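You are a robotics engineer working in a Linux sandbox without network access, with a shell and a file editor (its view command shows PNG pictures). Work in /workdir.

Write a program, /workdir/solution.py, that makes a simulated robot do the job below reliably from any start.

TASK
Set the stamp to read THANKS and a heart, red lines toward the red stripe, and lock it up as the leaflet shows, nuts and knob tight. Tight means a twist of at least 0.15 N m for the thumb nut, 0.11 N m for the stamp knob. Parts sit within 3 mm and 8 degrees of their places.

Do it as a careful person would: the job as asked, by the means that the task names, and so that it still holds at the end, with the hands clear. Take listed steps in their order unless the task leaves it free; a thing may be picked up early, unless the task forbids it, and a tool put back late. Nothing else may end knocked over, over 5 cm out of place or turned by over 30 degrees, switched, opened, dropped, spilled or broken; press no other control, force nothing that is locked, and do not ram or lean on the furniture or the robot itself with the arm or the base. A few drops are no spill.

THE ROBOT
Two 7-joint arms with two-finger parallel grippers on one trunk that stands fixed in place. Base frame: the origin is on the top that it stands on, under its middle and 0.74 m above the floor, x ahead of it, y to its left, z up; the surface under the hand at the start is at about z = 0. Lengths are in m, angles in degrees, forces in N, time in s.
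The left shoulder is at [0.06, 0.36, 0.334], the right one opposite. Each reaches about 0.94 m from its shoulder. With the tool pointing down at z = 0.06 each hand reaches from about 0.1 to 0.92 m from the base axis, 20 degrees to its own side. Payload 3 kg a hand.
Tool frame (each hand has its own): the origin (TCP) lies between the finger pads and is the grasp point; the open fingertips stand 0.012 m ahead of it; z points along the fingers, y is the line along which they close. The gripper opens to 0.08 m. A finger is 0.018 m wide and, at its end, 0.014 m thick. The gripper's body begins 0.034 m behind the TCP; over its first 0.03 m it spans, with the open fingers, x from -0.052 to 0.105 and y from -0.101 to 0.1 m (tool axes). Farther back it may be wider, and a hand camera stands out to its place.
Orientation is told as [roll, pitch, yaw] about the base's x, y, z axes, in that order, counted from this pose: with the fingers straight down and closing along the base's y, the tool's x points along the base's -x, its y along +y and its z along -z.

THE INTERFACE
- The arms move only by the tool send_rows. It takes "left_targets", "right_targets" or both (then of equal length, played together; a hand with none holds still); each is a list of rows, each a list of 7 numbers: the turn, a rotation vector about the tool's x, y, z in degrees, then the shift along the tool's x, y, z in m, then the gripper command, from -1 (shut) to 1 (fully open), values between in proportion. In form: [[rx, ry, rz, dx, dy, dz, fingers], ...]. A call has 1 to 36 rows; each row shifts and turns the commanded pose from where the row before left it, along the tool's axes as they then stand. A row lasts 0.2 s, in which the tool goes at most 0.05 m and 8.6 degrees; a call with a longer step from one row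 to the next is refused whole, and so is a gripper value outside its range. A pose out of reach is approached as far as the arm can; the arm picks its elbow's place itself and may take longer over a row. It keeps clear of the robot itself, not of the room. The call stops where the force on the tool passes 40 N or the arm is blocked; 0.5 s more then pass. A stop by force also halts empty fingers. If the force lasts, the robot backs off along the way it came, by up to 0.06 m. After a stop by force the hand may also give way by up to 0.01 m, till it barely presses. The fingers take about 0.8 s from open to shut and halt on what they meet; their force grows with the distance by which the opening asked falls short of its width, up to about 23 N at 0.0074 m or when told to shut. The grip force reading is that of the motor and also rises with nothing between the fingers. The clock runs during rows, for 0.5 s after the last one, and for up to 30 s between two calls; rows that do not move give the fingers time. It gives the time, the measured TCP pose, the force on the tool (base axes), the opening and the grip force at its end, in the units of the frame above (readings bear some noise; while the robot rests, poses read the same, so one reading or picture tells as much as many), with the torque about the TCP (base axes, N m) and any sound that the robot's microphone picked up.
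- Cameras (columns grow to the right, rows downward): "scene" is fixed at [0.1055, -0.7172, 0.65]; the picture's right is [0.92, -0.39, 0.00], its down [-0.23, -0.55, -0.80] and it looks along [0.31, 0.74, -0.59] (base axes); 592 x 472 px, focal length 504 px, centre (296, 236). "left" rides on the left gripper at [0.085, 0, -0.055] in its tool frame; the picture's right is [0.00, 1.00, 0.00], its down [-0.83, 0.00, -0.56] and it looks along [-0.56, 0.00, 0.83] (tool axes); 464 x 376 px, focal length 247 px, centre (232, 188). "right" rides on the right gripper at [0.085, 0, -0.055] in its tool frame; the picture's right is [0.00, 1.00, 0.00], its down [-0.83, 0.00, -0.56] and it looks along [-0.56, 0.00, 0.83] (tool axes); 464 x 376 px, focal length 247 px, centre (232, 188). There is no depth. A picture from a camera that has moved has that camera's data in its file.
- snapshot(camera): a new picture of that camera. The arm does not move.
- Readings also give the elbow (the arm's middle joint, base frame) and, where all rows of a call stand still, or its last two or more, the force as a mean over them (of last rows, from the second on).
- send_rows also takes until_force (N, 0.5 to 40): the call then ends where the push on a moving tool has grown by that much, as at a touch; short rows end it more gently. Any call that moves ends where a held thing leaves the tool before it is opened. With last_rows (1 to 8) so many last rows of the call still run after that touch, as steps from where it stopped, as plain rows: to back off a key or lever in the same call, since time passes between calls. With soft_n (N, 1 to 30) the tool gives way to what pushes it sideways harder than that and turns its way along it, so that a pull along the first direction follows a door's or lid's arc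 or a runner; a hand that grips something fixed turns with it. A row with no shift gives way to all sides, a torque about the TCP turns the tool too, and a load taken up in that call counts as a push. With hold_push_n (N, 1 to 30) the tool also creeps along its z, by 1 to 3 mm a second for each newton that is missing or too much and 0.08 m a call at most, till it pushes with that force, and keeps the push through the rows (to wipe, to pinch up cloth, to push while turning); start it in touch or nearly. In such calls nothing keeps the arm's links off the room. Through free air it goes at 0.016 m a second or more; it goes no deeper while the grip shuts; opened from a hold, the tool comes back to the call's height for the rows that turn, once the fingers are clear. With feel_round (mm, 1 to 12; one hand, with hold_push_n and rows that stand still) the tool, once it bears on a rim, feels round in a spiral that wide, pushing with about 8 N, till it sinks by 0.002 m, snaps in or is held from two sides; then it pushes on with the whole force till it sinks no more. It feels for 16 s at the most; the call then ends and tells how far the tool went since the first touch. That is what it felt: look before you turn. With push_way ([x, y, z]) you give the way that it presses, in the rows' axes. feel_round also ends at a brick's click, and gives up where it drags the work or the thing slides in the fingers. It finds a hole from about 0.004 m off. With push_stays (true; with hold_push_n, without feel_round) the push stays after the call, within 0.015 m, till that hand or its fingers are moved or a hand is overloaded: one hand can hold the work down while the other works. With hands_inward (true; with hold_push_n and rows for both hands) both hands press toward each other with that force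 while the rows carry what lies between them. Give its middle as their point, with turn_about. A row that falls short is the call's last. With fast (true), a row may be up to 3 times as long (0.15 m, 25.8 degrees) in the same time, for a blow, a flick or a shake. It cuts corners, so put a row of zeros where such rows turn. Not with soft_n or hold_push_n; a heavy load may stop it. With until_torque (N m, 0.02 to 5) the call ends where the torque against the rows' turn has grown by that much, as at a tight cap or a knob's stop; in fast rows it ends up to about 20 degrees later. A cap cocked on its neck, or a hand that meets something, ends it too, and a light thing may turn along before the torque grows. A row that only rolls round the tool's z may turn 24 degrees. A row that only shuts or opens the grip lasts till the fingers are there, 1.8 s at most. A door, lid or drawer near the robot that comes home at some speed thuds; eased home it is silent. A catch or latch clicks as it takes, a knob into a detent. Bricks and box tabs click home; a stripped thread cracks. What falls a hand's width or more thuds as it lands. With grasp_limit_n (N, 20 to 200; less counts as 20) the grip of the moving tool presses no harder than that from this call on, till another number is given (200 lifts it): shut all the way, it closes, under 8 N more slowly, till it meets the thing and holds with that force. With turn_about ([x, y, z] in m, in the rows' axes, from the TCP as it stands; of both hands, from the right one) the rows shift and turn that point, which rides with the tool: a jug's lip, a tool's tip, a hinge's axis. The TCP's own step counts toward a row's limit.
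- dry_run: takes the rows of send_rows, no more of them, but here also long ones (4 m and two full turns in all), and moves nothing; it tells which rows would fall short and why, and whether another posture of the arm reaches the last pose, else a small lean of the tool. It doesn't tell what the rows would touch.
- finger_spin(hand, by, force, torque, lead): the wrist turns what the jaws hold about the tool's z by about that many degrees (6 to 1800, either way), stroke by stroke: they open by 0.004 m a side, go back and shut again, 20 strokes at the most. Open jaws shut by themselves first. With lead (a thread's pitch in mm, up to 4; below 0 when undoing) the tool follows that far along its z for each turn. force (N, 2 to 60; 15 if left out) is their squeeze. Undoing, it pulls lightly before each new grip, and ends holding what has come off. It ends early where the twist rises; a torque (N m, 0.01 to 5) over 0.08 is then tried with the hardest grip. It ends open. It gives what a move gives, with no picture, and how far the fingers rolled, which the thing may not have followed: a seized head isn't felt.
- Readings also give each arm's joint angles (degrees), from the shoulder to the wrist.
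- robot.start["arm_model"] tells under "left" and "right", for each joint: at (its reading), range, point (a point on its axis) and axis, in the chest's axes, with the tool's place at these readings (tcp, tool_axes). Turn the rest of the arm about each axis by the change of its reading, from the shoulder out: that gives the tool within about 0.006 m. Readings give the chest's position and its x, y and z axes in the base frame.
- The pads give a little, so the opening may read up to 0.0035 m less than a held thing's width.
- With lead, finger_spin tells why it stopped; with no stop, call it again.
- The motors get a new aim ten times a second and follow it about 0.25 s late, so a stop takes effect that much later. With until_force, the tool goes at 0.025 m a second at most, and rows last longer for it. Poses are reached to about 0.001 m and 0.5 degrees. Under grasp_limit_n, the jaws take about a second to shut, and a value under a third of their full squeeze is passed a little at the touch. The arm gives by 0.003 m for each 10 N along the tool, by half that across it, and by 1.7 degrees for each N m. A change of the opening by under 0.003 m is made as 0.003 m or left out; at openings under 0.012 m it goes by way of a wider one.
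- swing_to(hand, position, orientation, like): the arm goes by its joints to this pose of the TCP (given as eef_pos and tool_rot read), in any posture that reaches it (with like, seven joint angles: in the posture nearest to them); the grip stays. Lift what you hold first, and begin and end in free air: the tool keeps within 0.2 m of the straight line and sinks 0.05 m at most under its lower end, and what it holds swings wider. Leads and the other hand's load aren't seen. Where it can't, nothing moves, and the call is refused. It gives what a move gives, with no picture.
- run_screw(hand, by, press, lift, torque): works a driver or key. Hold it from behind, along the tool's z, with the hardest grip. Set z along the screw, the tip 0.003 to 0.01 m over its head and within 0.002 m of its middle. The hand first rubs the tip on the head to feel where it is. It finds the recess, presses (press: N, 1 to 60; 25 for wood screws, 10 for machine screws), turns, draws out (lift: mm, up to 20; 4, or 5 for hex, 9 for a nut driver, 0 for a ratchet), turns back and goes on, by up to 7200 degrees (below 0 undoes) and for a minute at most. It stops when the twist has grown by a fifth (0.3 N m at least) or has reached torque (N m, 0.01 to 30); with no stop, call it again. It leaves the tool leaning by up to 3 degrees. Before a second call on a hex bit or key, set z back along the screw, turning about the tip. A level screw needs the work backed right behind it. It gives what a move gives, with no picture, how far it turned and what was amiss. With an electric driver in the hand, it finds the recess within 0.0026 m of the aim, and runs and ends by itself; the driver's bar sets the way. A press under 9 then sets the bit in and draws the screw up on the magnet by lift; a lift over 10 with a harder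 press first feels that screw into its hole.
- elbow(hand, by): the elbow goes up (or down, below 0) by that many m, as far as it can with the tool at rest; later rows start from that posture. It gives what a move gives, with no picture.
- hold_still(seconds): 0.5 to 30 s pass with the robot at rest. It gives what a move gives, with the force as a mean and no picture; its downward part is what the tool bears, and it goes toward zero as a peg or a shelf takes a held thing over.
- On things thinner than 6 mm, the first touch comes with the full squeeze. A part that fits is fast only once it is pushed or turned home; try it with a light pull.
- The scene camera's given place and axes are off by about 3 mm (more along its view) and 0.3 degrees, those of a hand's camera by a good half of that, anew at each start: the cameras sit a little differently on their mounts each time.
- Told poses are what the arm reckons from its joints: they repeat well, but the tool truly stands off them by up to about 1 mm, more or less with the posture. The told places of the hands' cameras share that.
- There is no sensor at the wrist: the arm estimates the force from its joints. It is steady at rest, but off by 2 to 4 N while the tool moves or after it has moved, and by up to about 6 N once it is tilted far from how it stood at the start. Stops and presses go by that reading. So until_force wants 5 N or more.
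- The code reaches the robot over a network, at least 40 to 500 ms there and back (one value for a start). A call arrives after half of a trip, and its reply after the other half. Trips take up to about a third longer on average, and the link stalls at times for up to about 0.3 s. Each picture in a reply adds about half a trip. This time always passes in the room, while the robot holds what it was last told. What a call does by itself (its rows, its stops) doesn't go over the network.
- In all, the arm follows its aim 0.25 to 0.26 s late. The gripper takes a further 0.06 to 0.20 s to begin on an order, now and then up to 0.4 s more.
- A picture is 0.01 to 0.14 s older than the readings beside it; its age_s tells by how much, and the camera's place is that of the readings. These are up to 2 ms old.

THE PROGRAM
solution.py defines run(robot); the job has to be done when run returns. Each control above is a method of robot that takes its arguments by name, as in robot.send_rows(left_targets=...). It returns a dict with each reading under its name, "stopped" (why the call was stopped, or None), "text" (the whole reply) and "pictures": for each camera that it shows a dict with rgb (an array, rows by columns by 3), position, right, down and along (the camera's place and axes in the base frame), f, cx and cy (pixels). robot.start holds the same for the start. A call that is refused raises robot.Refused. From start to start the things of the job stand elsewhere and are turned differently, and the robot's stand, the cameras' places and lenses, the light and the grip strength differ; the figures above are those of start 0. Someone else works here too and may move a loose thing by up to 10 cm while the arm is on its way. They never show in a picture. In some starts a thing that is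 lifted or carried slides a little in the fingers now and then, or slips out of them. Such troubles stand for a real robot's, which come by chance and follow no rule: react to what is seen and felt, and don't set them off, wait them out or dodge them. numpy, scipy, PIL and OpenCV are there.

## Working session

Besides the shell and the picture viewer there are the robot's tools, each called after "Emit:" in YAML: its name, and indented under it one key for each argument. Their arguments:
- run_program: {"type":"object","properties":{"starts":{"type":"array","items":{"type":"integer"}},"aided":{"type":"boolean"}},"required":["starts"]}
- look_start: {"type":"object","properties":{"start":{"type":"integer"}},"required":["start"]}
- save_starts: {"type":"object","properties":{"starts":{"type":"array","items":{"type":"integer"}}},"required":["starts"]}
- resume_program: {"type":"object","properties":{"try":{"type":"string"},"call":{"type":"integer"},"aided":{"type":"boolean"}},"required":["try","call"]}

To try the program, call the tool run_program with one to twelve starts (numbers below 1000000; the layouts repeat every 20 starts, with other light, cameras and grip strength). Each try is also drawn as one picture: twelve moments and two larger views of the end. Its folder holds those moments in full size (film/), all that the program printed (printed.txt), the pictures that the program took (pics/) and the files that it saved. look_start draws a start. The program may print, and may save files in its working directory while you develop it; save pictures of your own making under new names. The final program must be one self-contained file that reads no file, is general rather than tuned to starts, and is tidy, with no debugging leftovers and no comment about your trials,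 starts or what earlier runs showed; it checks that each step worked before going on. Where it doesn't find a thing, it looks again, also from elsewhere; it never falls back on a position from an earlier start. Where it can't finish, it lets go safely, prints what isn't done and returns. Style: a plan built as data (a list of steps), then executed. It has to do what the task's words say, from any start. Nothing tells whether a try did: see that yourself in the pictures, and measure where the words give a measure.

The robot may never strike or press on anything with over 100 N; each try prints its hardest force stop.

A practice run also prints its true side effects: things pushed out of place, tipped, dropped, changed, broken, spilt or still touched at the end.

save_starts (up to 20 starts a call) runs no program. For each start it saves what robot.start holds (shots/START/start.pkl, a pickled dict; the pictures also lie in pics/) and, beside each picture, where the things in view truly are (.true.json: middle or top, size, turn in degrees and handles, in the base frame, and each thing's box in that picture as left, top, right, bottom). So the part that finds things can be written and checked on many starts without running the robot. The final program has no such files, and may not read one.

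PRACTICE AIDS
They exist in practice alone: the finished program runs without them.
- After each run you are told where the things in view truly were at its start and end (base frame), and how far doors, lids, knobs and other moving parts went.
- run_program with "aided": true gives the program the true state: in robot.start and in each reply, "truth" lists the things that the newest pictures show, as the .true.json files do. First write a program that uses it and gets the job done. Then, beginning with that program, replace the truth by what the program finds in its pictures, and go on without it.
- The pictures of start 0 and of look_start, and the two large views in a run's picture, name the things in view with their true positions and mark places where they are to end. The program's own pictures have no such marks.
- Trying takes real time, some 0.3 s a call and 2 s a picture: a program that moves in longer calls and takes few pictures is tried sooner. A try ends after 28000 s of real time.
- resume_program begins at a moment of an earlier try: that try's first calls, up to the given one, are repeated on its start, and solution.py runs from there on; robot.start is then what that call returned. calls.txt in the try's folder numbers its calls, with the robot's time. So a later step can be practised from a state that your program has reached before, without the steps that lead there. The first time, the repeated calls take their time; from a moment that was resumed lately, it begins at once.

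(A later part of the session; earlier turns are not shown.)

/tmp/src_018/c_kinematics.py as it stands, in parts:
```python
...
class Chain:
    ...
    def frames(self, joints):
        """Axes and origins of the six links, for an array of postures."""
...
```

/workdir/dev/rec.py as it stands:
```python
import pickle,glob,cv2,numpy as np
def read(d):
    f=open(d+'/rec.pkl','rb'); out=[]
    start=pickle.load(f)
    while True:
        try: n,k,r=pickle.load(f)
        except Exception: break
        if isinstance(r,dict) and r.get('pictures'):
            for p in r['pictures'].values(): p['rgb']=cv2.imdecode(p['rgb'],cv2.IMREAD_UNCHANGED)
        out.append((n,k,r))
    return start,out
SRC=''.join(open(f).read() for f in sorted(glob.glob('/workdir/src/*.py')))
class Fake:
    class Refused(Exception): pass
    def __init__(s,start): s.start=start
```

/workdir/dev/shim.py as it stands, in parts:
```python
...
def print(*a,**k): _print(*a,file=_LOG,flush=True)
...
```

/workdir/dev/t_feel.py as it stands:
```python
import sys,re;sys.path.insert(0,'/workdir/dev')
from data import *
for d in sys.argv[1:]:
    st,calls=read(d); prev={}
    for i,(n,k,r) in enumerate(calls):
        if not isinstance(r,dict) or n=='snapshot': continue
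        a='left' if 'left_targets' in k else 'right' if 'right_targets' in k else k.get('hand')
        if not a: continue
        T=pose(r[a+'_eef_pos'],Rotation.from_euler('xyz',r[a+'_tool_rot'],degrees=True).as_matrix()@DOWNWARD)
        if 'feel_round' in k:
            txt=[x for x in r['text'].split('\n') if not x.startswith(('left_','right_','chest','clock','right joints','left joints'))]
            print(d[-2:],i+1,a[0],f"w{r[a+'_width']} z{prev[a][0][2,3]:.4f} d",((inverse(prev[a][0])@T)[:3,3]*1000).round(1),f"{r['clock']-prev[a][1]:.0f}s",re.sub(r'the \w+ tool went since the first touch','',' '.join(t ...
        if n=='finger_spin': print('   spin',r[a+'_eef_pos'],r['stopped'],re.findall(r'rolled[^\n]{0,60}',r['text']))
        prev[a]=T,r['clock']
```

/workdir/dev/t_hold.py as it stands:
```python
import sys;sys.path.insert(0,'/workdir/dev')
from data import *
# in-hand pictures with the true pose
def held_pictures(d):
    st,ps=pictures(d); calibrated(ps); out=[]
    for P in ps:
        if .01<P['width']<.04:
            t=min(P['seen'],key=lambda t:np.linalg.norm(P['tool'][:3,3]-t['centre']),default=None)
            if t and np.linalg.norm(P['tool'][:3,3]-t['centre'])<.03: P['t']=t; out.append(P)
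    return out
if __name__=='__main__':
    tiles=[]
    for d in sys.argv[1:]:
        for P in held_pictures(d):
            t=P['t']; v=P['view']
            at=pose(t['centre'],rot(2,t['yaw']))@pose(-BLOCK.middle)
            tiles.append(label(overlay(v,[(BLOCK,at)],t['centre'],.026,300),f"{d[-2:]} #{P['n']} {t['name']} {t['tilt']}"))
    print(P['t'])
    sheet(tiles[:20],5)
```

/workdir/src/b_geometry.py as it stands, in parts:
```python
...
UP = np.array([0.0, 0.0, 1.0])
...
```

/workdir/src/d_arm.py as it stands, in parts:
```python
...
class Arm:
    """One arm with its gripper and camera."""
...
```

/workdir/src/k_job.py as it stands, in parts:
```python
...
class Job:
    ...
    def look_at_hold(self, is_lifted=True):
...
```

```bash
cd /workdir && for s in 0 1 2 3 9 14; do echo "== $s"; grep -E "^  #[0-9]+ (swing_to|send_rows)" runs/019_start$s/log.txt | grep -B1 -A1 REFUSED | sed -E 's/F\[[^]]*\] //; s/REFUSED it found no way there; nothing moved/REF/; s/ +/ /g' | cut -c1-130; done | head -120
```

```text
== 0
 #365 send_rows r t978 [0.349,-0.2804,0.0749] [0.2,-25.2,179.1] w0.0325 J[5,6,8,157,7,42,-173] 
 #367 swing_to right REF [ 0.332 -0.281 0.092] [ 6. 6. -1. 154. 26. 58. 13.]
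 #368 swing_to r t982 [0.3405,-0.2809,0.098] [32.0,-1.4,74.0] w0.0325 J[4,2,5,156,18,52,-80] dJ1 
== 1
 #91 send_rows l t186 [0.328,0.4037,0.0794] [0.1,0.2,-179.5] w0.0171 J[-49,18,50,151,142,-22,36] 
 #93 swing_to left REF [0.414 0.141 0.183] [ -1. -12. 42. 160. 67. 11. 1.]
 #94 swing_to l t190 [0.3747,0.2462,0.1285] [-19.3,0.1,84.5] w0.0171 J[-17,0,58,160,110,-11,14] dJ7 
 #95 swing_to left REF [0.381 0.123 0.144] [ 8. -5. 32. 160. 31. 18. -11.]
 #96 swing_to l t192 [0.3937,0.1645,0.1515] [-21.7,-10.9,42.4] w0.0171 J[-12,-2,61,159,91,-9,-3] dJ10 
--
 #316 send_rows l t874 [0.3144,-0.3277,0.0752] [0.1,-15.1,122.3] w0.0322 J[49,72,41,51,-36,83,-157] 
 #318 swing_to left REF [ 0.302 -0.279 0.096] [37. 74. 37. 55. 15. 92. 57.]
 #319 swing_to l t879 [0.3085,-0.3037,0.1013] [-34.6,-9.4,-116.1] w0.0322 J[43,70,39,52,-8,87,-50] dJ1 
== 2
 #354 send_rows r t979 [0.2703,-0.4405,0.0733] [-0.1,35.1,-9.3] w0.032 J[81,60,-78,158,56,77,-52] 
 #356 swing_to right REF [ 0.29 -0.35 0.102] [ 56. -0. -52. 160. -3. 59. -116.]
 #357 swing_to r t983 [0.2771,-0.397,0.0936] [31.4,24.0,55.6] w0.032 J[88,33,-84,160,32,65,-82] dJ2 
 #358 swing_to right REF [ 0.29 -0.35 0.102] [ 56. -0. -52. 160. -3. 59. -116.]
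 #359 swing_to right REF [ 0.287 -0.329 0.127] [ 54. -7. -45. 160. -8. 65. -131.]
 #360 swing_to right REF [ 0.279 -0.352 0.122] [ 71. -2. -67. 158. -4. 68. -115.]
 #361 swing_to right REF [ 0.282 -0.33 0.156] [ 53. -15. -46. 160. -12. 71. -131.]
 #362 send_rows r t986 [0.2772,-0.3973,0.1037] [31.3,24.0,55.4] w0.032 J[91,33,-87,160,31,66,-81] 
 #364 swing_to right REF [ 0.266 -0.265 0.093] [ 81. 2. -54. 160. -0. 57. -183.]
 #365 swing_to r t991 [0.278,-0.33,0.1114] [40.3,-22.2,126.5] w0.032 J[93,8,-81,158,6,66,-130] dJ2 
== 3
 #279 send_rows r t657 [0.3317,-0.4346,0.0646] [0.0,-0.1,90.0] w0.0224 J[20,21,-46,150,-134,-22,22] 
 #281 swing_to right REF [ 0.354 -0.128 0.112] [ 55. -1. -17. 161. -3. 21. 41.]
 #282 swing_to r t659 [0.3319,-0.4355,0.0951] [-1.6,-1.8,96.4] w0.0224 J[24,16,-52,149,-142,-25,22] dJ1 
 #283 swing_to right REF [ 0.357 -0.126 0.144] [ 54. -7. -17. 160. -5. 27. 41.]
 #284 swing_to r t661 [0.3335,-0.4368,0.1248] [-3.3,-3.2,105.0] w0.0224 J[28,11,-55,148,-150,-28,22] dJ1 
 #285 swing_to right REF [ 0.49 -0.322 0.265] [ 35. -25. -39. 160. -75. 16. 32.]
 #286 swing_to r t662 [0.3424,-0.4399,0.1514] [-8.1,-1.6,113.2] w0.0224 J[31,3,-58,148,-159,-28,22] dJ1 
 #287 swing_to r t663 [0.3482,-0.3368,0.1499] [-14.2,-15.6,87.0] w0.0224 J[23,-4,-45,161,-130,-21,25] dJ3 
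 #288 swing_to right REF [ 0.436 -0.219 0.226] [ 52. -23. -34. 160. -39. 32. 35.]
 #289 swing_to r t665 [0.3504,-0.338,0.2086] [-22.8,-14.1,106.6] w0.0224 J[19,-14,-40,157,-146,-28,26] dJ1 
 #290 swing_to right REF [ 0.355 -0.128 0.173] [ 54. -13. -17. 160. -7. 33. 41.]
 #291 send_rows r t666 [0.3504,-0.3378,0.2085] [-22.8,-14.1,106.6] w0.0224 J[19,-14,-40,157,-146,-28,26] 
 #293 swing_to right REF [ 0.354 -0.128 0.112] [ 49. -1. -10. 161. -3. 20. 11.]
 #294 swing_to r t668 [0.3566,-0.3408,0.2366] [-27.9,-8.9,114.2] w0.0224 J[17,-20,-36,156,-151,-28,26] dJ1 
 #295 swing_to right REF [ 0.359 -0.124 0.146] [ 48. -7. -10. 160. -4. 26. 11.]
 #296 swing_to right REF [ 0.472 -0.261 0.333] [ 25. -30. -29. 160. -93. -2. 18.]
 #297 swing_to r t670 [0.3708,-0.273,0.2321] [-29.7,-14.7,107.5] w0.0224 J[17,-18,-28,160,-132,-23,23] dJ2 
 #298 swing_to right REF [ 0.442 -0.179 0.285] [ 47. -29. -25. 160. -41. 27. 16.]
 #299 swing_to r t671 [0.371,-0.273,0.2618] [-33.3,-12.3,114.5] w0.0224 J[15,-22,-25,158,-136,-27,22] dJ0 
 #300 swing_to r t673 [0.4131,-0.2288,0.2567] [-34.3,-18.9,99.2] w0.0224 J[22,-19,-25,159,-114,-17,22] dJ3 
 #301 swing_to right REF [ 0.431 -0.149 0.26 ] [ 47. -23. -20. 160. -36. 23. 15.]
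 #302 send_rows r t674 [0.4129,-0.2287,0.2566] [-34.3,-18.9,99.2] w0.0224 J[22,-19,-25,159,-114,-17,22] 
--
 #351 send_rows l t912 [0.2942,-0.3423,0.075] [0.1,34.9,24.4] w0.0322 J[44,60,29,75,13,52,77] 
 #353 swing_to left REF [ 0.284 -0.268 0.093] [ 39. 55. 31. 80. 10. 69. -123.]
 #354 swing_to l t918 [0.2889,-0.3053,0.0988] [-36.7,0.4,-78.6] w0.0322 J[41,56,31,78,11,62,-22] dJ0 
== 9
 #144 swing_to l t351 [0.3804,0.3878,0.0869] [-4.7,-12.6,30.2] w0.0288 J[24,6,-10,160,106,-5,-63] dJ2 
 #145 swing_to left REF [0.311 0.278 0.079] [-15. 15. 42. 151. 149. -20. -95.]
 #146 swing_to l t354 [0.3447,0.3332,0.0971] [-2.3,-11.4,30.7] w0.0288 J[4,5,20,158,132,-13,-80] dJ1 
--
 #237 send_rows l t561 [0.3256,0.54,0.0667] [0.0,50.1,124.3] w0.0172 J[-40,14,-13,154,64,58,13] 
 #239 swing_to left REF [0.319 0.284 0.086] [ -3. 6. 8. 157. 26. 55. -167.]
 #240 swing_to l t569 [0.3535,0.4271,0.1031] [-34.5,-6.0,-14.8] w0.0172 J[-24,0,-1,160,41,48,-77] dJ2 
== 14
 #93 send_rows l t199 [0.307,0.403,0.0857] [-0.1,0.1,178.4] w0.0172 J[25,12,-42,153,-154,-20,-42] 
 #95 swing_to left REF [0.403 0.082 0.086] [ 21. 13. 16. 148. -11. 20. -43.]
 #96 swing_to left REF [0.403 0.082 0.086] [ 21. 13. 16. 148. -11. 20. -43.]
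 #97 swing_to left REF [0.433 0.238 0.159] [ 20. -5. -16. 160. -88. -2. -43.]
 #98 swing_to l t204 [0.3605,0.3011,0.1221] [14.0,8.8,-155.2] w0.0172 J[20,1,-31,159,-124,-14,-40] dJ2 
 #99 swing_to left REF [0.425 0.166 0.151] [ 24. -4. -2. 160. -48. 10. -43.]
 #100 swing_to l t205 [0.3603,0.3016,0.1514] [17.7,11.3,-158.5] w0.0172 J[19,-5,-31,160,-128,-17,-42] dJ1 
 #101 swing_to left REF [0.435 0.176 0.168] [ 22. -5. -7. 160. -67. 1. -42.]
 #102 send_rows l t206 [0.3605,0.3016,0.1512] [17.7,11.3,-158.5] w0.0172 J[19,-5,-31,160,-128,-17,-42] 
 #104 swing_to left REF [0.403 0.082 0.086] [ 50. 12. -10. 148. 6. 20. -55.]
 #105 swing_to left REF [0.44 0.175 0.173] [ 36. -6. -21. 160. -62. 2. -48.]
 #106 swing_to l t210 [0.4038,0.2485,0.165] [22.7,11.6,-147.1] w0.0172 J[26,-5,-30,159,-109,-13,-42] dJ3 
--
 #208 send_rows l t399 [0.4259,0.4879,0.0668] [0.1,-30.0,-111.7] w0.0172 J[-24,17,-2,142,28,48,-161] 
 #210 swing_to left REF [0.28 0.266 0.086] [ 17. 19. 8. 144. -6. 78. 1.]
 #211 swing_to l t403 [0.3534,0.3776,0.0919] [-34.6,6.0,-79.3] w0.0172 J[-2,7,-1,151,0,57,-80] dJ1 
```

```bash
cd /workdir && cat > dev/t_refuse5.py <<'E'
import sys; sys.path.insert(0,'dev')
import pickle,glob
from rec import *
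exec(SRC)
def load(d):
    f=open(d+'/rec.pkl','rb'); R=[]
    try:
        while True: R.append(pickle.load(f))
    except Exception: return R
rows=[]
for d in sorted(glob.glob('runs/01[89]_start*')+glob.glob('runs/02[1-9]*')):
    R=load(d)
    if not R: continue
    rd=dict(R[0]); arms=[Arm(Fake(R[0]),n,rd) for n in('left','right')]; arms[0].other,arms[1].other=arms[::-1]
    for n,(name,k,r) in enumerate(R[1:],1):
        if name=='swing_to':
            a=arms[k['hand']=='right']; q0=a.joints; q1=np.array(k['like']); J=np.linspace(q0,q1,60)
            ax,og=(p[:,5] for p in a.chain.frames(J))
            up=ax[0].T@UP; tl=np.degrees(np.arccos(np.clip((ax@up)[:,2],-1,1)))
            z=ax[:,:,2]; lean=np.degrees(np.arccos(-z[:,2]))
            st=np.linspace(og[0],og[-1],60)
            rows.append((isinstance(r,str),a.width<0.07,d[5:],n,tl.max(),tl[-1],tl.max()-tl[-1],lean.max()-max(lean[0],lean[-1]),np.abs(q1-q0).max(),np.linalg.norm(og-st,axis=1).max(),min(og[0,2],og[-1,2])-og[:,2].min()))
        if isinstance(r,dict): rd.update(r)
fmt=lambda r:' '.join(f'{x:.3f}' if isinstance(x,float) and abs(x)<1 else f'{x:.0f}' if isinstance(x,float) else str(x) for x in r[1:])
print('held run n tiltmax tiltend excess leanexcess dJ dev sink')
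for r in sorted([r for r in rows if r[0]],key=lambda r:r[6]): print('REF',fmt(r))
for r in sorted([r for r in rows if not r[0] and r[1]],key=lambda r:-r[6])[:10]: print('ok ',fmt(r))
print()
for r in sorted([r for r in rows if not r[0] and r[1]],key=lambda r:-r[4])[:6]: print('ok ',fmt(r))
E
python3 dev/t_refuse5.py
```

```text
held run n tiltmax tiltend excess leanexcess dJ dev sink
REF True 019_start0 367 66 66 0.000 0.000 186 0.006 0.000
REF True 019_start1 95 12 12 0.000 2 80 0.038 0.000
REF True 019_start1 318 76 76 0.000 0.000 214 0.021 0.008
REF True 019_start14 97 25 25 0.000 0.000 67 0.028 0.000
REF True 019_start14 101 7 7 0.000 1 61 0.019 0.000
REF True 019_start14 104 21 21 0.000 3 134 0.093 0.000
REF True 019_start14 105 6 6 0.000 2 66 0.022 0.000
REF True 019_start14 210 90 90 0.000 0.000 162 0.050 0.003
REF True 019_start2 358 39 39 0.000 7 35 0.030 0.012
REF True 019_start2 359 50 50 0.000 10 50 0.040 0.009
REF True 019_start2 360 43 43 0.000 3 36 0.020 0.001
REF True 019_start2 364 69 69 0.000 7 102 0.022 0.010
REF True 019_start3 290 26 26 0.000 9 139 0.127 0.000
REF True 019_start3 293 26 26 0.000 7 143 0.118 0.000
REF True 019_start3 295 29 29 0.000 9 147 0.129 0.000
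REF True 019_start3 296 23 23 0.000 0.000 58 0.024 0.000
REF True 019_start3 298 16 16 0.000 9 91 0.066 0.000
REF True 019_start3 301 21 21 0.000 3 79 0.048 0.000
REF True 019_start3 353 75 75 0.000 0.000 200 0.002 0.000
REF True 019_start8 104 26 26 0.000 0.000 69 0.032 0.000
REF True 019_start9 145 13 13 0.000 0.000 51 0.019 0.006
REF True 019_start2 361 52 52 0.009 12 50 0.049 0.005
REF True 019_start2 356 61 61 0.084 13 65 0.053 0.006
REF True 019_start9 239 90 90 0.366 0.000 180 0.031 0.000
REF True 019_start3 285 31 30 1 1 75 0.059 0.000
REF True 019_start1 93 25 24 1 1 75 0.081 0.000
REF True 019_start3 288 9 8 1 9 91 0.073 0.000
REF True 019_start14 99 6 4 2 4 75 0.032 0.000
REF True 019_start8 106 7 4 2 4 75 0.033 0.000
REF True 019_start3 281 17 0.840 16 16 131 0.115 0.001
REF True 019_start8 102 17 0.126 16 16 147 0.094 0.006
REF True 019_start8 103 17 0.126 16 16 147 0.094 0.006
REF True 019_start3 283 19 2 17 19 137 0.130 0.001
REF True 019_start14 95 18 0.258 17 17 144 0.103 0.007
REF True 019_start14 96 18 0.258 17 17 144 0.103 0.007
ok  True 018_start4 341 16 0.099 16 0.000 227 0.040 0.000
ok  True 018_start4 45 10 0.129 10 0.000 105 0.016 0.011
ok  True 019_start2 60 7 0.443 7 0.000 146 0.005 0.003
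ok  True 019_start7 252 3 0.329 3 3 108 0.044 0.000
ok  True 019_start13 247 3 0.304 3 3 64 0.026 0.000
ok  True 019_start3 46 3 0.214 3 3 135 0.017 0.014
ok  True 019_start7 153 3 0.170 3 2 162 0.061 0.000
ok  True 019_start3 374 3 0.409 3 2 54 0.014 0.000
ok  True 019_start2 387 3 0.311 2 2 39 0.012 0.000
ok  True 019_start8 140 2 0.092 2 0.000 87 0.012 0.003

ok  True 019_start9 168 90 90 0.000 0.770 49 0.040 0.000
ok  True 019_start0 125 90 90 0.000 0.000 143 0.020 0.008
ok  True 019_start13 330 77 77 0.000 0.000 157 0.009 0.000
ok  True 019_start9 429 76 76 0.000 0.000 200 0.004 0.000
ok  True 019_start1 320 75 75 0.000 0.000 107 0.005 0.002
ok  True 019_start2 129 70 70 0.000 0.000 93 0.003 0.000/workdir/dev/t_refuse5.py:20: RuntimeWarning: invalid value encountered in arccos
  z=ax[:,:,2]; lean=np.degrees(np.arccos(-z[:,2]))
```

```bash
cd /workdir && python3 - <<'E'
import re,glob
for f in sorted(glob.glob('runs/019*/log.txt')):
    L=open(f).read().split('\n'); n=0
    for i,l in enumerate(L):
        m=re.match(r'  #(\d+)',l)
        if m: n=m[1]
        m=re.match(r'< look_at_hold.*\| (.*) err\(tool\) \[(.*)\] tilt (\S+)/(\S+) yaw (\S+)/(\S+)',l)
        if m:
            e=[float(x) for x in m[2].split()]
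            if max(map(abs,e))>1.15 or abs(float(m[3])-float(m[4]))>3: print(f[9:-8],n,m[1],e,m[3],m[4],L[i-1].strip()[5:])
E
python3 dev/t_feel.py runs/019_start* 2>&1 | cut -c1-170 | head -70
```

```text
start0 39 letter t block [-1.3, -0.1, -0.0] 0.2 1 support 0.68 moved [-0.3  0.1 -0. ] 0.2deg
start0 41 letter t block [-1.4, -0.4, 0.3] 0.5 1 support 0.67 moved [-0.   0.1 -0. ] 0.3deg
start0 49 letter t block [-1.1, 1.4, -0.4] 0.3 0 support 0.75 moved [ 0.  0. -0.] 0.1deg
start0 73 letter h block [1.2, 0.2, 0.2] 0.1 1 support 0.66 moved [ 0.  -0.   0.1] 0.1deg
start0 123 letter a block [1.4, 0.6, -0.2] 89.9 90 support 0.82 moved [ 0. -0. -0.] 0.0deg
start0 180 letter n block [1.3, 0.3, 0.1] 0.1 0 support 0.68 moved [ 0.  0. -0.] 0.2deg
start0 316 thumb nut [1.2, -0.2, 0.5] 0.2 0 support 0.86 moved [ 0.4 -0.  -0. ] 0.1deg
start0 321 thumb nut [1.2, -0.6, 0.5] 0.4 0 support 0.86 moved [-0.  -0.   0.2] 0.3deg
start0 344 stamp knob [-2.2, 0.2, 0.5] 82.3 75 support 0.72 moved [-6.1 -0.1  0.1] 6.3deg
start0 346 stamp knob [-3.2, -0.2, -0.7] 92.5 75 support 0.82 moved [-1.9  0.  -5.1] 10.2deg
start0 348 stamp knob [-2.6, 0.7, -1.0] 76.1 58 support 0.81 moved [ 0. -0. -0.] 0.1deg
start0 364 stamp knob [-0.8, 0.6, 2.7] 65.6 75 support 0.87 moved [ 4.6 -0.   5.4] 10.4deg
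start0 366 stamp knob [-0.9, 0.2, 2.5] 65.7 75 support 0.88 moved [ 0.1 -0.  -0.1] 0.1deg
start0 370 stamp knob [-0.3, 0.3, 2.6] 0.4 9 support 0.91 moved [ 0.1  0.  -0.1] 0.2deg
start0 388 stamp knob [-1.6, -0.6, -0.0] 0.1 0 support 0.77 moved [-0.5 -0.  -0. ] 0.2deg
start0 390 stamp knob [-1.7, 0.2, 0.4] 0.1 0 support 0.81 moved [-0. -0. -0.] 0.1deg
start0 396 stamp knob [-0.3, 1.2, 0.2] 0.1 0 support 0.80 moved [ 0.  0. -0.] 0.1deg
start1 149 letter k block [-2.0, 0.1, -0.3] 3.5 0 support 0.67 moved [-2.2 -0.  -0.4] 3.5deg
start1 152 letter k block [-1.5, -0.2, 1.1] 3.4 3 support 0.69 moved [ 1.2 -0.   1. ] 3.4deg
start1 315 stamp knob [-2.9, -0.6, 1.9] 75.7 75 support 0.82 moved [-3.2  0.   3.1] 0.3deg
start1 317 stamp knob [-2.2, -0.5, 2.3] 75.7 75 support 0.81 moved [ 0. -0.  0.] 0.1deg
start1 321 stamp knob [-2.3, -0.4, 1.7] 0.1 4 support 0.81 moved [ 0. -0.  0.] 0.1deg
start13 127 letter n block [-1.5, 0.0, -0.0] 0.3 0 support 0.74 moved [-0.3  0.  -0. ] 0.3deg
start13 246 thumb nut [1.5, -0.3, 0.1] 0.3 0 support 0.88 moved [-0. -0. -0.] 0.2deg
start13 327 stamp knob [-2.9, -0.1, 1.7] 76.5 74 support 0.79 moved [-2.6  0.   2.5] 0.5deg
start13 329 stamp knob [-3.7, -0.1, 1.4] 76.7 74 support 0.81 moved [ 0.1  0.  -0.1] 0.2deg
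start13 331 stamp knob [-3.1, 0.8, 2.4] 0.2 3 support 0.80 moved [ 0. -0.  0.] 0.1deg
start14 253 locking plate [-1.2, -0.6, -0.2] 0.1 0 support 0.89 moved [-0.2  0.  -0. ] 0.2deg
start14 258 locking plate [-1.3, 0.3, 0.5] 0.2 0 support 0.81 moved [-0.  -0.1  0. ] 0.3deg
start14 261 locking plate [-1.6, -0.2, 0.1] 1.0 0 support 0.83 moved [-0.  -0.1 -0. ] 1.1deg
start14 306 thumb nut [2.4, -0.5, -0.5] 0.2 0 support 0.88 moved [1.2 0.  0. ] 0.1deg
start14 308 thumb nut [2.5, -0.6, -0.7] 0.3 0 support 0.83 moved [0.  0.1 0.1] 0.1deg
start14 311 thumb nut [2.0, -0.2, -0.4] 0.1 0 support 0.86 moved [ 0.  -0.1  0.1] 0.0deg
start14 314 thumb nut [2.0, -0.5, -0.7] 0.4 0 support 0.87 moved [-0.  -0.1  0.1] 0.3deg
start14 334 stamp knob [-4.1, 0.0, 1.4] 83.3 76 support 0.77 moved [-5.1  0.  -0.1] 7.3deg
start14 336 stamp knob [-4.4, -1.1, 1.8] 83.3 76 support 0.81 moved [ 0.1 -0.  -0.1] 0.1deg
start14 339 stamp knob [-2.8, 0.2, 1.9] 0.1 8 support 0.85 moved [ 0.1  0.  -0. ] 0.1deg
start2 324 thumb nut [1.2, 0.2, 0.5] 0.1 0 support 0.84 moved [0.3 0.  0. ] 0.1deg
start2 326 thumb nut [1.2, -0.3, 0.3] 0.4 0 support 0.84 moved [-0.1 -0.  -0.2] 0.2deg
start2 329 thumb nut [1.6, 0.2, 0.7] 0.4 0 support 0.88 moved [-0.   0.1  0.1] 0.3deg
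start2 332 thumb nut [1.3, -0.6, 0.2] 0.2 0 support 0.89 moved [-0.1 -0.1 -0. ] 0.2deg
start2 353 stamp knob [-0.6, 0.3, 2.1] 74.1 74 support 0.72 moved [-2.9  0.1  2.6] 1.9deg
start2 355 stamp knob [-0.3, 0.3, 2.1] 74.0 74 support 0.76 moved [ 0.   0.1 -0.1] 0.3deg
start2 363 stamp knob [-0.9, 0.3, 1.8] 69.7 70 support 0.82 moved [0.  0.2 0. ] 0.2deg
start2 367 stamp knob [-1.4, -0.8, 2.1] 0.9 1 support 0.79 moved [-0.  -0.1  0. ] 0.2deg
start3 69 letter h block [1.4, -0.2, 0.0] 0.1 0 support 0.67 moved [-0.3 -0.1  0. ] 0.2deg
start3 71 letter h block [1.5, -0.1, -0.0] 0.0 0 support 0.63 moved [-0.   0.   0.1] 0.0deg
start3 74 letter h block [1.3, -0.7, -1.0] 1.2 0 support 0.67 moved [ 0.6 -0.   0.9] 1.2deg
start3 77 letter h block [1.9, -0.6, -1.1] 0.2 1 support 0.64 moved [0.  0.  0.1] 0.1deg
start3 100 letter a block [1.8, -0.6, 0.3] 0.2 0 support 0.66 moved [-0.1 -0.  -0. ] 0.1deg
start3 115 letter n block [-1.4, -0.9, 2.8] 2.7 0 support 0.74 moved [-2.5 -0.   2.7] 2.7deg
start3 117 letter n block [-1.5, -0.8, 3.4] 2.6 0 support 0.72 moved [0.  0.1 0.1] 0.2deg
start3 121 letter n block [-3.0, 0.2, 3.1] 0.2 3 support 0.73 moved [-0.  -0.1 -0.1] 0.1deg
start3 124 letter n block [-2.1, 0.4, 3.2] 0.3 2 support 0.71 moved [ 0. -0. -0.] 0.1deg
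start3 140 letter k block [1.2, 0.9, 0.0] 0.3 2 support 0.68 moved [-0.  -0.1  0. ] 0.3deg
start3 142 letter k block [1.3, 0.1, -0.0] 0.6 2 support 0.57 moved [ 0.1 -0.2  0.3] 0.3deg
start3 145 letter k block [1.4, -0.7, -0.0] 0.1 1 support 0.59 moved [ 0.  -0.1 -0. ] 0.2deg
start3 163 letter s block [1.5, -0.8, 0.0] 0.2 0 support 0.69 moved [ 0.1 -0.   0. ] 0.4deg
start3 165 letter s block [1.4, 0.1, -0.2] 0.4 0 support 0.66 moved [-0. -0.  0.] 0.1deg
start3 176 letter s block [-2.5, 0.5, 3.2] 1.3 0 support 0.71 moved [-2.9  0.   5. ] 1.5deg
start3 179 letter s block [-3.3, 0.8, 2.3] 0.1 1 support 0.72 moved [ 0.   0.1 -0. ] 0.2deg
start3 182 letter s block [-3.0, 0.9, 3.2] 0.3 1 support 0.74 moved [-0. -0. -0.] 0.2deg
start3 198 heart block [0.6, -1.6, 0.0] 0.6 2 support 0.72 moved [-0.4  0.1  0. ] 0.4deg
start3 200 heart block [1.1, -1.8, 0.3] 1.0 2 support 0.62 moved [0.1 0.1 0.3] 0.4deg
start3 204 heart block [1.2, -0.7, 0.1] 0.4 1 support 0.63 moved [-0.   0.1  0. ] 0.3deg
start3 207 heart block [1.3, -0.4, -0.2] 0.3 0 support 0.62 moved [-0.1  0.  -0.1] 0.3deg
start3 224 locking plate [1.9, 0.7, -0.3] 3.3 3 support 0.89 moved [ 0.7 -0.1  0. ] 1.7deg
start3 226 locking plate [1.9, 0.2, 0.7] 3.0 3 support 0.89 moved [ 0.  -0.1  0.1] 0.7deg
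start3 232 locking plate [2.3, 0.5, 0.3] 1.2 1 support 0.88 moved [-0.   0.1 -0.1] 1.1deg
start3 278 thumb nut [1.5, 0.3, 0.5] 0.5 0 support 0.89 moved [ 0.6 -0.  -0. ] 0.4deg
start3 280 thumb nut [1.7, 0.2, 0.0] 0.8 0 support 0.88 moved [-0.1 -0.  -0.1] 0.4deg
start3 292 thumb nut [1.4, 0.2, 0.1] 25.7 27 support 0.91 moved [-0.1 -0.1  0. ] 0.3deg
start3 303 thumb nut [2.0, 0.1, -0.2] 38.0 39 support 0.93 moved [-0.1 -0.1 -0.1] 0.3deg
start3 305 thumb nut [2.1, 0.1, 0.2] 0.3 0 support 0.85 moved [ 0.  -0.   0.2] 0.2deg
start3 350 stamp knob [1.6, -0.1, -0.8] 76.0 75 support 0.80 moved [ 1.1  0.1 -0. ] 0.1deg
start3 352 stamp knob [-1.5, 0.4, 1.6] 74.6 75 support 0.85 moved [-3.3 -0.   2.7] 1.5deg
start3 356 stamp knob [-0.1, -0.5, 1.7] 0.1 0 support 0.81 moved [-0.  0. -0.] 0.1deg
start5 46 letter t block [0.6, -0.5, -1.2] 0.7 0 support 0.67 moved [0.3 0.  0.9] 0.6deg
start5 49 letter t block [0.0, 0.0, -1.3] 0.2 0 support 0.74 moved [0.1 0.  0.3] 0.2deg
start7 228 locking plate [-1.2, -0.2, 0.0] 0.5 0 support 0.90 moved [ 0.  -0.   0.1] 0.1deg
start7 303 stamp knob [0.1, 0.6, 1.4] 65.6 76 support 0.83 moved [3.7 0.1 4.9] 10.4deg
start7 305 stamp knob [-0.4, 0.4, 2.4] 65.7 76 support 0.84 moved [0. 0. 0.] 0.1deg
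start7 307 stamp knob [0.1, 0.3, 2.2] 0.0 10 support 0.86 moved [-0.  -0.   0.1] 0.0deg
start8 66 letter h block [-2.7, -0.2, 2.5] 2.6 0 support 0.76 moved [-2.3 -0.   2.5] 2.6deg
start8 68 letter h block [-2.2, -0.5, 2.5] 2.6 0 support 0.75 moved [ 0.  -0.1 -0. ] 0.1deg
start8 71 letter h block [-2.9, -0.2, 2.2] 0.1 3 support 0.75 moved [ 0.  -0.1 -0. ] 0.1deg
start8 74 letter h block [-2.3, -0.3, 2.9] 0.0 3 support 0.77 moved [ 0.  0. -0.] 0.2deg
start8 210 letter s block [-2.4, -0.1, 1.4] 0.3 1 support 0.78 moved [-2.2  0.1  1.8] 0.4deg
start9 97 letter a block [-1.3, 0.5, 1.4] 0.3 1 support 0.71 moved [-0.   0.  -0.1] 0.1deg
start9 141 letter k block [-2.9, 0.9, 2.0] 89.8 90 support 0.70 moved [-3.2  0.3  2.1] 2.3deg
start9 143 letter k block [-2.9, 0.3, 2.2] 89.9 90 support 0.75 moved [ 0.  0. -0.] 0.1deg
start9 148 letter k block [-2.6, -0.1, 1.6] 89.7 90 support 0.76 moved [ 0.   0.1 -0. ] 0.1deg
start9 347 thumb nut [-4.6, 0.4, 3.1] 5.4 0 support 0.90 moved [-4.9  0.   6.3] 5.5deg
start9 350 thumb nut [-4.6, 0.3, 3.1] 0.3 5 support 0.90 moved [0. 0. 0.] 0.1deg
start9 377 thumb nut [-1.4, 0.6, 0.5] 0.0 0 support 0.89 moved [-0. -0. -0.] 0.1deg
start9 380 thumb nut [-1.2, -0.3, 0.3] 0.0 0 support 0.90 moved [-0.   0.  -0.2] 0.1deg
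start9 407 stamp knob [-1.1, -0.0, 1.3] 75.4 74 support 0.84 moved [-0.6  0.1  2.5] 0.6deg
start9 428 stamp knob [1.4, 0.2, -1.0] 76.1 75 support 0.78 moved [0.  0.  0.2] 0.1deg
start9 430 stamp knob [-1.2, -0.5, 0.9] 1.8 1 support 0.72 moved [-3.1 -0.   2.4] 1.9deg
t0 298 r w0.022 z0.0622 d [ 0.7 -1.4  0.2] 6s 
   spin [0.4029, 0.0973, 0.0595] None ['rolled: 980.0']
   spin [0.404, 0.0973, 0.0576] None ['rolled: 1080.0']
   spin [0.4044, 0.0969, 0.0573] the twist at the wrist rose to the torque asked for ['rolled: 125.0']
t0 327 r w0.0231 z0.0623 d [-0.7  1.6  0.4] 5s 
   spin [0.4036, -0.0795, 0.0589] None ['rolled: 1000.0']
   spin [0.4044, -0.0793, 0.0572] None ['rolled: 900.0']
   spin [0.4039, -0.0793, 0.0568] the twist at the wrist rose to the torque asked for ['rolled: 316.0']
t0 399 l w0.0325 z0.0838 d [-1.7 -0.6  0.1] 17s 
   spin [0.4038, 0.0095, 0.0782] None ['rolled: 1030.0']
   spin [0.4032, 0.0106, 0.0755] None ['rolled: 900.0']
   spin [0.4045, 0.011, 0.0742] the twist at the wrist rose to the torque asked for ['rolled: 209.0']
t1 269 l w0.0231 z0.0625 d [-0.1  1.1  0.1] 5s : [0.001, 0.0007, 0.0001] stopped in row 3 (left hand): it sank and bears again, or is held from two sides; the commanded p
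   spin [0.3525, 0.0989, 0.0586] None ['rolled: 1130.0']
   spin [0.3525, 0.0988, 0.0563] None ['rolled: 900.0']
   spin [0.3519, 0.0999, 0.0564] the twist at the wrist rose to the torque asked for ['rolled: 149.0']
t1 298 l w0.0217 z0.0625 d [-0.8 -0.7 -0.1] 5s 
   spin [0.3531, -0.0773, 0.0579] None ['rolled: 1210.0']
   spin [0.3527, -0.0773, 0.0554] None ['rolled: 900.0']
   spin [0.3524, -0.0776, 0.0559] the twist at the wrist rose to the torque asked for ['rolled: 205.0']
t1 347 l w0.0325 z0.0843 d [1.1 1.  0.2] 13s 
   spin [0.3526, 0.0104, 0.0805] None ['rolled: 1000.0']
   spin [0.3522, 0.0105, 0.0774] None ['rolled: 900.0']
   spin [0.353, 0.0102, 0.0759] the twist at the wrist rose to the torque asked for ['rolled: 271.0']
13 255 l w0.0222 z0.0622 d [-1.5  0.3  0.9] 16s 
   spin [0.3522, 0.0488, 0.0581] None ['rolled: 1180.0']
   spin [0.3525, 0.0484, 0.0553] the twist at the wrist rose to the torque asked for ['rolled: 1020.0']
13 310 l w0.0218 z0.0621 d [ 2.8 -1.3  0.2] 7s 
   spin [0.3532, -0.1268, 0.0589] None ['rolled: 1160.0']
   spin [0.3521, -0.1271, 0.0556] the twist at the wrist rose to the torque asked for ['rolled: 995.0']
13 371 l w0.0328 z0.0835 d [-0.5 -0.9  0.2] 6s 
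   spin [0.3514, -0.0393, 0.0807] None ['rolled: 1140.0']
   spin [0.3514, -0.0389, 0.0775] None ['rolled: 900.0']
   spin [0.3506, -0.0395, 0.0764] the twist at the wrist rose to the torque asked for ['rolled: 111.0']
14 287 r w0.0215 z0.0621 d [ 0.5 -0.5 -0. ] 5s 
   spin [0.4032, 0.1477, 0.0589] None ['rolled: 1000.0']
   spin [0.4038, 0.1474, 0.055] None ['rolled: 900.0']
   spin [0.4032, 0.1471, 0.0548] the twist at the wrist rose to the torque asked for ['rolled: 275.0']
14 317 l w0.0231 z0.0650 d [ 3.  -0.7  3. ] 8s : [0.002, 0.0021, -0.003] stopped in row 3 (left hand): it sank and bears again, or is held from two sides; the commanded p
   spin [0.4036, -0.0271, 0.0593] None ['rolled: 1030.0']
   spin [0.4029, -0.0273, 0.0566] None ['rolled: 900.0']
   spin [0.4025, -0.0274, 0.0562] the twist at the wrist rose to the torque asked for ['rolled: 268.0']
14 365 l w0.0323 z0.0837 d [ 0.2 -0.7 -0. ] 6s : [0.0002, -0.0008, 0.0] stopped in row 3 (left hand): it sank and bears again, or is held from two sides; the commanded po
   spin [0.4016, 0.062, 0.0788] None ['rolled: 1210.0']
   spin [0.4019, 0.061, 0.0761] None ['rolled: 900.0']
   spin [0.402, 0.0615, 0.0755] the twist at the wrist rose to the torque asked for ['rolled: 32.0']
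t2 281 l w0.035 z0.0541 d [ 2.3 -1.8  3.8] 12s : [-0.0018, 0.0018, -0.0006] stopped in row 3 (left hand): it sank and bears again, or is held from two sides; the commande
t2 305 l w0.0215 z0.0626 d [-0.3 -1.5 -0. ] 5s : [0.0004, -0.0016, -0.0001] stopped in row 3 (left hand): it sank and bears again, or is held from two sides; the commande
   spin [0.3521, 0.0506, 0.06] None ['rolled: 1180.0']
   spin [0.3521, 0.051, 0.0576] None ['rolled: 900.0']
   spin [0.3522, 0.0507, 0.0571] the twist at the wrist rose to the torque asked for ['rolled: 101.0']
t2 335 r w0.023 z0.0622 d [-0.2 -1.5  0.3] 8s 
   spin [0.3522, -0.1275, 0.0575] None ['rolled: 1030.0']
   spin [0.3525, -0.1275, 0.0559] None ['rolled: 900.0']
   spin [0.3527, -0.1271, 0.0545] the twist at the wrist rose to the torque asked for ['rolled: 275.0']
t2 395 l w0.0325 z0.0842 d [1.9 1.3 0.1] 4s 
   spin [0.351, -0.0366, 0.0799] None ['rolled: 1180.0']
   spin [0.3515, -0.0369, 0.0772] None ['rolled: 900.0']
   spin [0.3518, -0.0367, 0.0772] the twist at the wrist rose to the torque asked for ['rolled: 64.0']
t3 127 r w0.0172 z0.0490 d [-1.6 -0.8 13.8] 5s 
t3 185 r w0.0169 z0.0513 d [-2.5 -0.6 13.8] 6s : [-0.0006, -0.0029, -0.0136] stopped in row 3 (right hand): it sank and bears again, or is held from two sides; the comman
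t3 258 l w0.0216 z0.0624 d [0.3 1.5 0. ] 4s 
   spin [0.3522, 0.0491, 0.0587] None ['rolled: 1200.0']
   spin [0.3518, 0.0493, 0.0566] None ['rolled: 900.0']
   spin [0.3524, 0.049, 0.0558] the twist at the wrist rose to the torque asked for ['rolled: 64.0']
t3 333 l w0.0226 z0.0621 d [-1.3  0.5  0.1] 5s : [0.0012, -0.001, 0.0] stopped in row 3 (left hand): it sank and bears again, or is held from two sides; the commanded pos
   spin [0.3524, -0.1267, 0.0589] None ['rolled: 1130.0']
   spin [0.3522, -0.1263, 0.0576] None ['rolled: 900.0']
   spin [0.3517, -0.1263, 0.0572] the twist at the wrist rose to the torque asked for ['rolled: 125.0']
t3 382 l w0.0325 z0.0840 d [ 0.7 -0.6  0.2] 17s 
```

```bash
cd /workdir && cat dev/t_hold2.py 2>/dev/null | head -50; ls dev; sed -n 1,210p src/f_view.py
```

```text
import sys;sys.path.insert(0,'/workdir/dev')
from t_hold import *
tiles=[]
for d in sys.argv[1:]:
    for P in held_pictures(d):
        t=P['t']; v=P['view']
        if 'block' not in t['name']: continue
        q=round((t['yaw']-heading(v.tool[:3,0]))/90)
        hold=pose((0,0,.0287),np.diag([1,-1,-1.]))
        out=[]
        pr=leeway((3,.4,.05),(1,.05,.7),v.tool[:3,:3])
        for z,p in((0,0),(-.002,0),(.002,0),(.004,0),(0,-6),(0,6),(.004,-10),(-.004,10)):
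            at,s=max((fit(BLOCK,v.tool@pose((x-z,0,z),rot(1,p))@hold,v,pr,(),(3,2,1.2),0) for x in(-.002,0,.002)),key=lambda r:r[1])
            h=inverse(v.tool)@at; out.append(f"{s:.2f}")
            if not z and not p: h0=h; at0=at
        at,s=fit(BLOCK,at0,v,leeway((3,.4,3),(1,8,.7),v.tool[:3,:3]),(),(2,1.2,1,1),0); h=inverse(v.tool)@at
        print(d[-2:],P['n'],' '.join(out),(h0[:3,3]*1000).round(1),'| free',f"{s:.2f}",(h[:3,3]*1000).round(1),f"{np.degrees(np.arcsin(h[0,2])):.1f}")
        tiles.append(label(overlay(v,[(BLOCK,at0)],apply(at0,BLOCK.middle),.02,375,0),f"{d[-2:]} #{P['n']}"))
sheet(tiles[::2][:8],4)
base0.py
base1.py
build.py
d1.pkl
d2.pkl
data.py
dig.py
kin0.py
l1
l2
labels.pkl
mont.py
patches.pkl
plan0.py
pv.py
rec.py
shim.py
t_bench.py
t_cand.py
t_det.py
t_det2.py
t_err.py
t_feel.py
t_fix.py
t_foot.py
t_foot2.py
t_frame.py
t_geom.py
t_hold.py
t_hold2.py
t_hold3.py
t_kin.py
t_label.py
t_label0.py
t_label2.py
t_label3.py
t_lying.py
t_mount.py
t_one.py
t_plan1.py
t_plan2.py
t_plan3.py
t_plate0.py
t_refuse.py
t_refuse2.py
t_refuse5.py
t_swing.py
t_told.py
x_common.py
x_data.py
x_log.py
x_mech.py
x_probe.py
x_swing.py


# ---------------------------------------------------------------- pictures

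FINGER_PIECES = ([(0, 0.012), (0.0135, 0.012), (0.0145, -0.0055), (0, -0.0055)],
                 [(0.007, -0.005), (0.015, -0.005), (0.027, -0.022), (0.015, -0.022)],
                 [(0.009, -0.021), (0.027, -0.021), (0.04, -0.036), (0.009, -0.036)])
WHITE_SPOTS = ((0.013, -0.01), (0.014, -0.0115), (0.015, -0.013), (0.017, -0.016))
RAY_STEPS = np.array([1.5, 3, 5, 8, 12, 17, 23, 30, 38, 48])[:, None, None] / 1000


def told_pose(picture):
    axes = np.array([picture["right"], picture["down"], picture["along"]], float).T
    return pose(picture["position"], Rotation.from_matrix(axes).as_matrix())


def sample(image, pixels):
    """Interpolated values of an image at an array of pixels."""
    flat = (pixels.reshape(-1, 2) - 0.5).astype(np.float32)
    rows = np.pad(flat, ((0, 64 - len(flat) % 64), (0, 0))).reshape(-1, 64, 2)
    values = cv2.remap(image, rows, None, cv2.INTER_LINEAR, borderMode=cv2.BORDER_REPLICATE)
    return values.reshape((-1,) + image.shape[2:])[:len(flat)].reshape(pixels.shape[:-1] + image.shape[2:])


def blurred(image, sigma):
    return cv2.GaussianBlur(image, (0, 0), sigma)


def gradient(image):
    return np.dstack([cv2.Scharr(image, cv2.CV_32F, *order) / 32 for order in ((1, 0), (0, 1))])


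class View:
    """A hand camera's picture, its colours taken relative to those of the white fingers."""

    def __init__(self, picture, tool, mount, opening):
        self.tool, self.opening, self.camera = tool, opening, tool @ mount
        self.focal, self.centre = picture["f"], np.array([picture["cx"], picture["cy"]])
        raw = np.asarray(picture["rgb"], np.float32)[..., :3] + 2
        spots = [(0.0095, side * (opening / 2 + y), z) for side in (-1, 1) for y, z in WHITE_SPOTS]
        self.rgb = raw / np.median(sample(blurred(raw, 1.5), self.project(apply(tool, spots))), axis=0)
        logs = np.log(blurred(self.rgb, 0.9))
        self.redness, self.blueness = logs[..., 0] - logs[..., 1], logs[..., 2] - logs[..., 1]
        self.lightness = logs.mean(2)

    @property
    def eye(self):
        return self.camera[:3, 3]

    def project(self, points):
        local = (points - self.eye) @ self.camera[:3, :3]
        return self.centre + self.focal * local[..., :2] / np.maximum(local[..., 2:], 1e-4)

    def on_level(self, pixels, height):
        """Where the rays through some pixels meet a level plane."""
        pixels = (np.asarray(pixels) - self.centre) / self.focal
        rays = np.concatenate([pixels, np.ones_like(pixels[..., :1])], -1) @ self.camera[:3, :3].T
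        return self.eye + rays * (height - self.eye[2]) / np.minimum(rays[..., 2:], -1e-3)

    def doubt(self, point):
        """How far off this view may place something that rests at a point."""
        sight = self.eye - point
        return 0.001 + 0.008 * (sight @ sight) / max(sight[2], 0.001)

    def shows(self, points, screens=(), margin=2.5):
        """Which points lie in the picture, behind none of the solids and a margin off the fingers."""
        pixels = self.project(points)
        shown = (sample(self.free, pixels) >= margin) & ((pixels > 2) & (pixels < 2 * self.centre - 2)).all(1)
        rays = points[shown] + RAY_STEPS * unit(self.eye - points[shown])
        shown[shown] = clearance(screens, rays, 0).min(0) > -0.0004
        return shown

    @cached_property
    def free(self):
        """Each pixel's distance from the fingers and the picture's border."""
        mask = np.zeros(self.rgb.shape[:2], np.uint8)
        mask[1:-1, 1:-1] = 1
        for side, piece in itertools.product((-1, 1), FINGER_PIECES):
            corners = [(x, side * (self.opening / 2 + y), z) for x in (-0.0095, 0.0095) for y, z in piece]
            hull = cv2.convexHull(self.project(apply(self.tool, corners)).astype(np.int32))
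            cv2.fillConvexPoly(mask, hull, 0)
        return cv2.distanceTransform(mask, cv2.DIST_L2, 3)

    @cached_property
    def slopes(self):
        """For each cue, the gradient of what it names; for any edge, with its angle doubled."""
        red, green, blue = cv2.split(blurred(self.rgb, 0.5))
        light = 0.3 * red + 0.5 * green + 0.2 * blue
        level = blurred(light, 4) + 0.1
        bright, reds, yellows = (gradient(channel) / level[..., None] for channel in
                                 (light, blurred(red - green, 0.6), blurred(green - blue, 0.6)))
        doubled = sum(weight * (g[..., 0] + 1j * g[..., 1]) ** 2
                      for weight, g in ((1, bright), (3, reds), (3, yellows)))
        doubled /= np.sqrt(np.abs(doubled)) + 1e-9
        return [np.dstack([doubled.real, doubled.imag]) / 0.05, bright / 0.06, -bright / 0.06,
                reds / 0.04, yellows / 0.025, gradient(blurred(self.blueness, 1.2)) / 0.004]

    @cached_property
    def directions(self):
        """The slopes with their strength levelled off at 1."""
        return np.array([slope / np.sqrt(1 + (slope ** 2).sum(2, keepdims=True)) for slope in self.slopes])


# ---------------------------------------------------------------- fitting shapes to pictures

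class Trace:
    """The edges of a posed shape that a view should show."""

    def __init__(self, view, shape, at, screens=(), margin=2.5):
        rows = shape.outline(apply(inverse(at), view.eye))
        points = apply(at, rows[:, POINT])
        tangents, sight = rows[:, TANGENT] @ at[:3, :3].T, unit(view.eye - points)
        pixels = view.project(points)
        weights = np.linalg.norm(np.cross(tangents, sight), axis=1)
        shown = weights > 0.25
        expected = weights[shown].sum()
        shown &= view.shows(points, [*screens, *shape.placed(at)[shape.is_clear:]], margin)
        rows, points, tangents, pixels = rows[shown], points[shown], tangents[shown], pixels[shown]
        normals = unit(view.project(points + 1e-4 * tangents) - pixels)[:, ::-1] * (1, -1)
        inward = view.project(points + 1e-4 * rows[:, INWARD] @ at[:3, :3].T) - pixels
        normals *= np.where((normals * inward).sum(1, keepdims=True) < 0, -1, 1)
        self.view, self.points, self.pixels, self.normals = view, points, pixels, normals
        self.cues, self.weights = rows[:, CUE].astype(int), weights[shown]
        self.share = self.weights.sum() / max(expected, 1)
        doubled = np.stack([normals[:, 0] ** 2 - normals[:, 1] ** 2, 2 * normals.prod(1)], 1)
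        self.wanted = np.where(self.cues[:, None] == ANY, doubled, normals)

    def support(self):
        """How well the picture bears the edges out, from about 0 to 1."""
        strength = self.profiles(np.array([-0.5, 0, 0.5]), self.view.directions).max(1)
        return float(strength @ self.weights / (self.weights.sum() + 3))

    def profiles(self, offsets, fields):
        pixels = self.pixels[:, None] + offsets[:, None] * self.normals[:, None]
        found = np.zeros(pixels.shape)
        for cue in np.unique(self.cues):
            found[self.cues == cue] = sample(fields[cue], pixels[self.cues == cue])
        return (found * self.wanted[:, None]).sum(2)

    def best_shift(self, reach):
        """The best support within some pixels, and the shift that gives it."""
        steps = np.arange(-int(reach), int(reach) + 1, 1 + int(reach) // 14)
        shifts = np.stack(np.meshgrid(steps, steps), -1).reshape(-1, 2)
        fields = self.view.directions
        x, y = np.clip(self.pixels.astype(int)[:, None] + shifts, 0, np.array(fields.shape[2:0:-1]) - 1).T
        scores = (fields[self.cues, y, x] * self.wanted).sum(2) @ self.weights / (self.weights.sum() + 3)
        return float(scores.max()), shifts[scores.argmax()]

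    def misses(self, reach):
        """How far the likeliest edge lies from each sample along its normal, and a weight."""
        offsets = np.arange(-2 * np.ceil(reach) - 4, 2 * np.ceil(reach) + 5) / 2
        p = self.profiles(offsets, self.view.slopes)
        middle = p[:, 2:-2]
        strength = np.maximum(middle, 0) ** 2 / (1 + middle ** 2)
        peaks = (middle >= p[:, 1:-3]) & (middle >= p[:, 3:-1])
        merit = peaks * strength * np.exp(-(offsets[2:-2] / reach) ** 2)
        each, best = np.arange(len(p)), merit.argmax(1)
        before, at, after = (p[each, best + i] for i in (0, 2, 4))
        fine = np.clip((after - before) / np.maximum(2 * (2 * at - before - after), 1e-6), -0.5, 0.5)
        return offsets[best + 2] + fine, self.weights * (peaks * strength)[each, best]

    def slope(self, origin):
        """How far the samples move along their normals with a shift and a turn of the shape."""
        view = self.view
        depth = (self.points - view.eye) @ view.camera[:3, 2]
        back = -((self.pixels - view.centre) * self.normals).sum(1)
        rates = np.c_[view.focal * self.normals, back] @ view.camera[:3, :3].T / depth[:, None]
        return np.hstack([rates, np.cross(self.points - origin, rates)])


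def leeway(shifts, turns, axes=np.eye(3)):
    """The stiffness of a prior, from its spreads in mm and degrees about some axes."""
    spreads = np.r_[np.broadcast_to(shifts, 3) / 1000, np.radians(np.broadcast_to(turns, 3))]
    both = np.kron(np.eye(2), axes)
    return both @ np.diag(spreads ** -2.0) @ both.T


def fit(shape, at, view, prior, screens=(), reaches=(3, 2, 1.2), margin=2.5):
    """Draws a pose onto the edges in a view; gives it with its support."""
    start = at
    for reach in reaches:
        trace = Trace(view, shape, at, screens, margin)
        slope, (misses, weights) = trace.slope(at[:3, 3]), trace.misses(reach)
        drift = np.r_[at[:3, 3] - start[:3, 3], Rotation.from_matrix(at[:3, :3] @ start[:3, :3].T).as_rotvec()]
        step = np.zeros(6)
        for _ in range(4):
            weighted = slope.T * weights / (1 + (2 * (misses - slope @ step) / reach) ** 2) ** 2
            step = np.linalg.solve(weighted @ slope + prior, weighted @ misses - prior @ drift)
        at = nudged(at, step)
    return at, Trace(view, shape, at, screens, margin).support()


def search(shape, guesses, view, reach, prior, screens=(), keep=3, level=True, margin=2.5):
    """The best fit from some guesses, each of which may be off by the reach."""
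    ranked = []
    for at in guesses:
        trace = Trace(view, shape, at, screens, margin)
        if trace.share < 0.15:
            continue
        middle = trace.points.mean(0)
        depth = (middle - view.eye) @ view.camera[:3, 2]
        score, shift = trace.best_shift(reach * view.focal / depth)
        if level:
            by = view.on_level(view.project(middle) + shift, middle[2]) - middle
        else:
            by = view.camera[:3, :2] @ shift * depth / view.focal
        ranked.append((score, shifted(at, by)))
    ranked.sort(key=lambda pair: -pair[0])
    fits = [fit(shape, at, view, prior, screens, margin=margin) for _, at in ranked[:keep]]
    return max(fits, key=lambda pair: pair[1], default=(guesses[0], 0.0))
```

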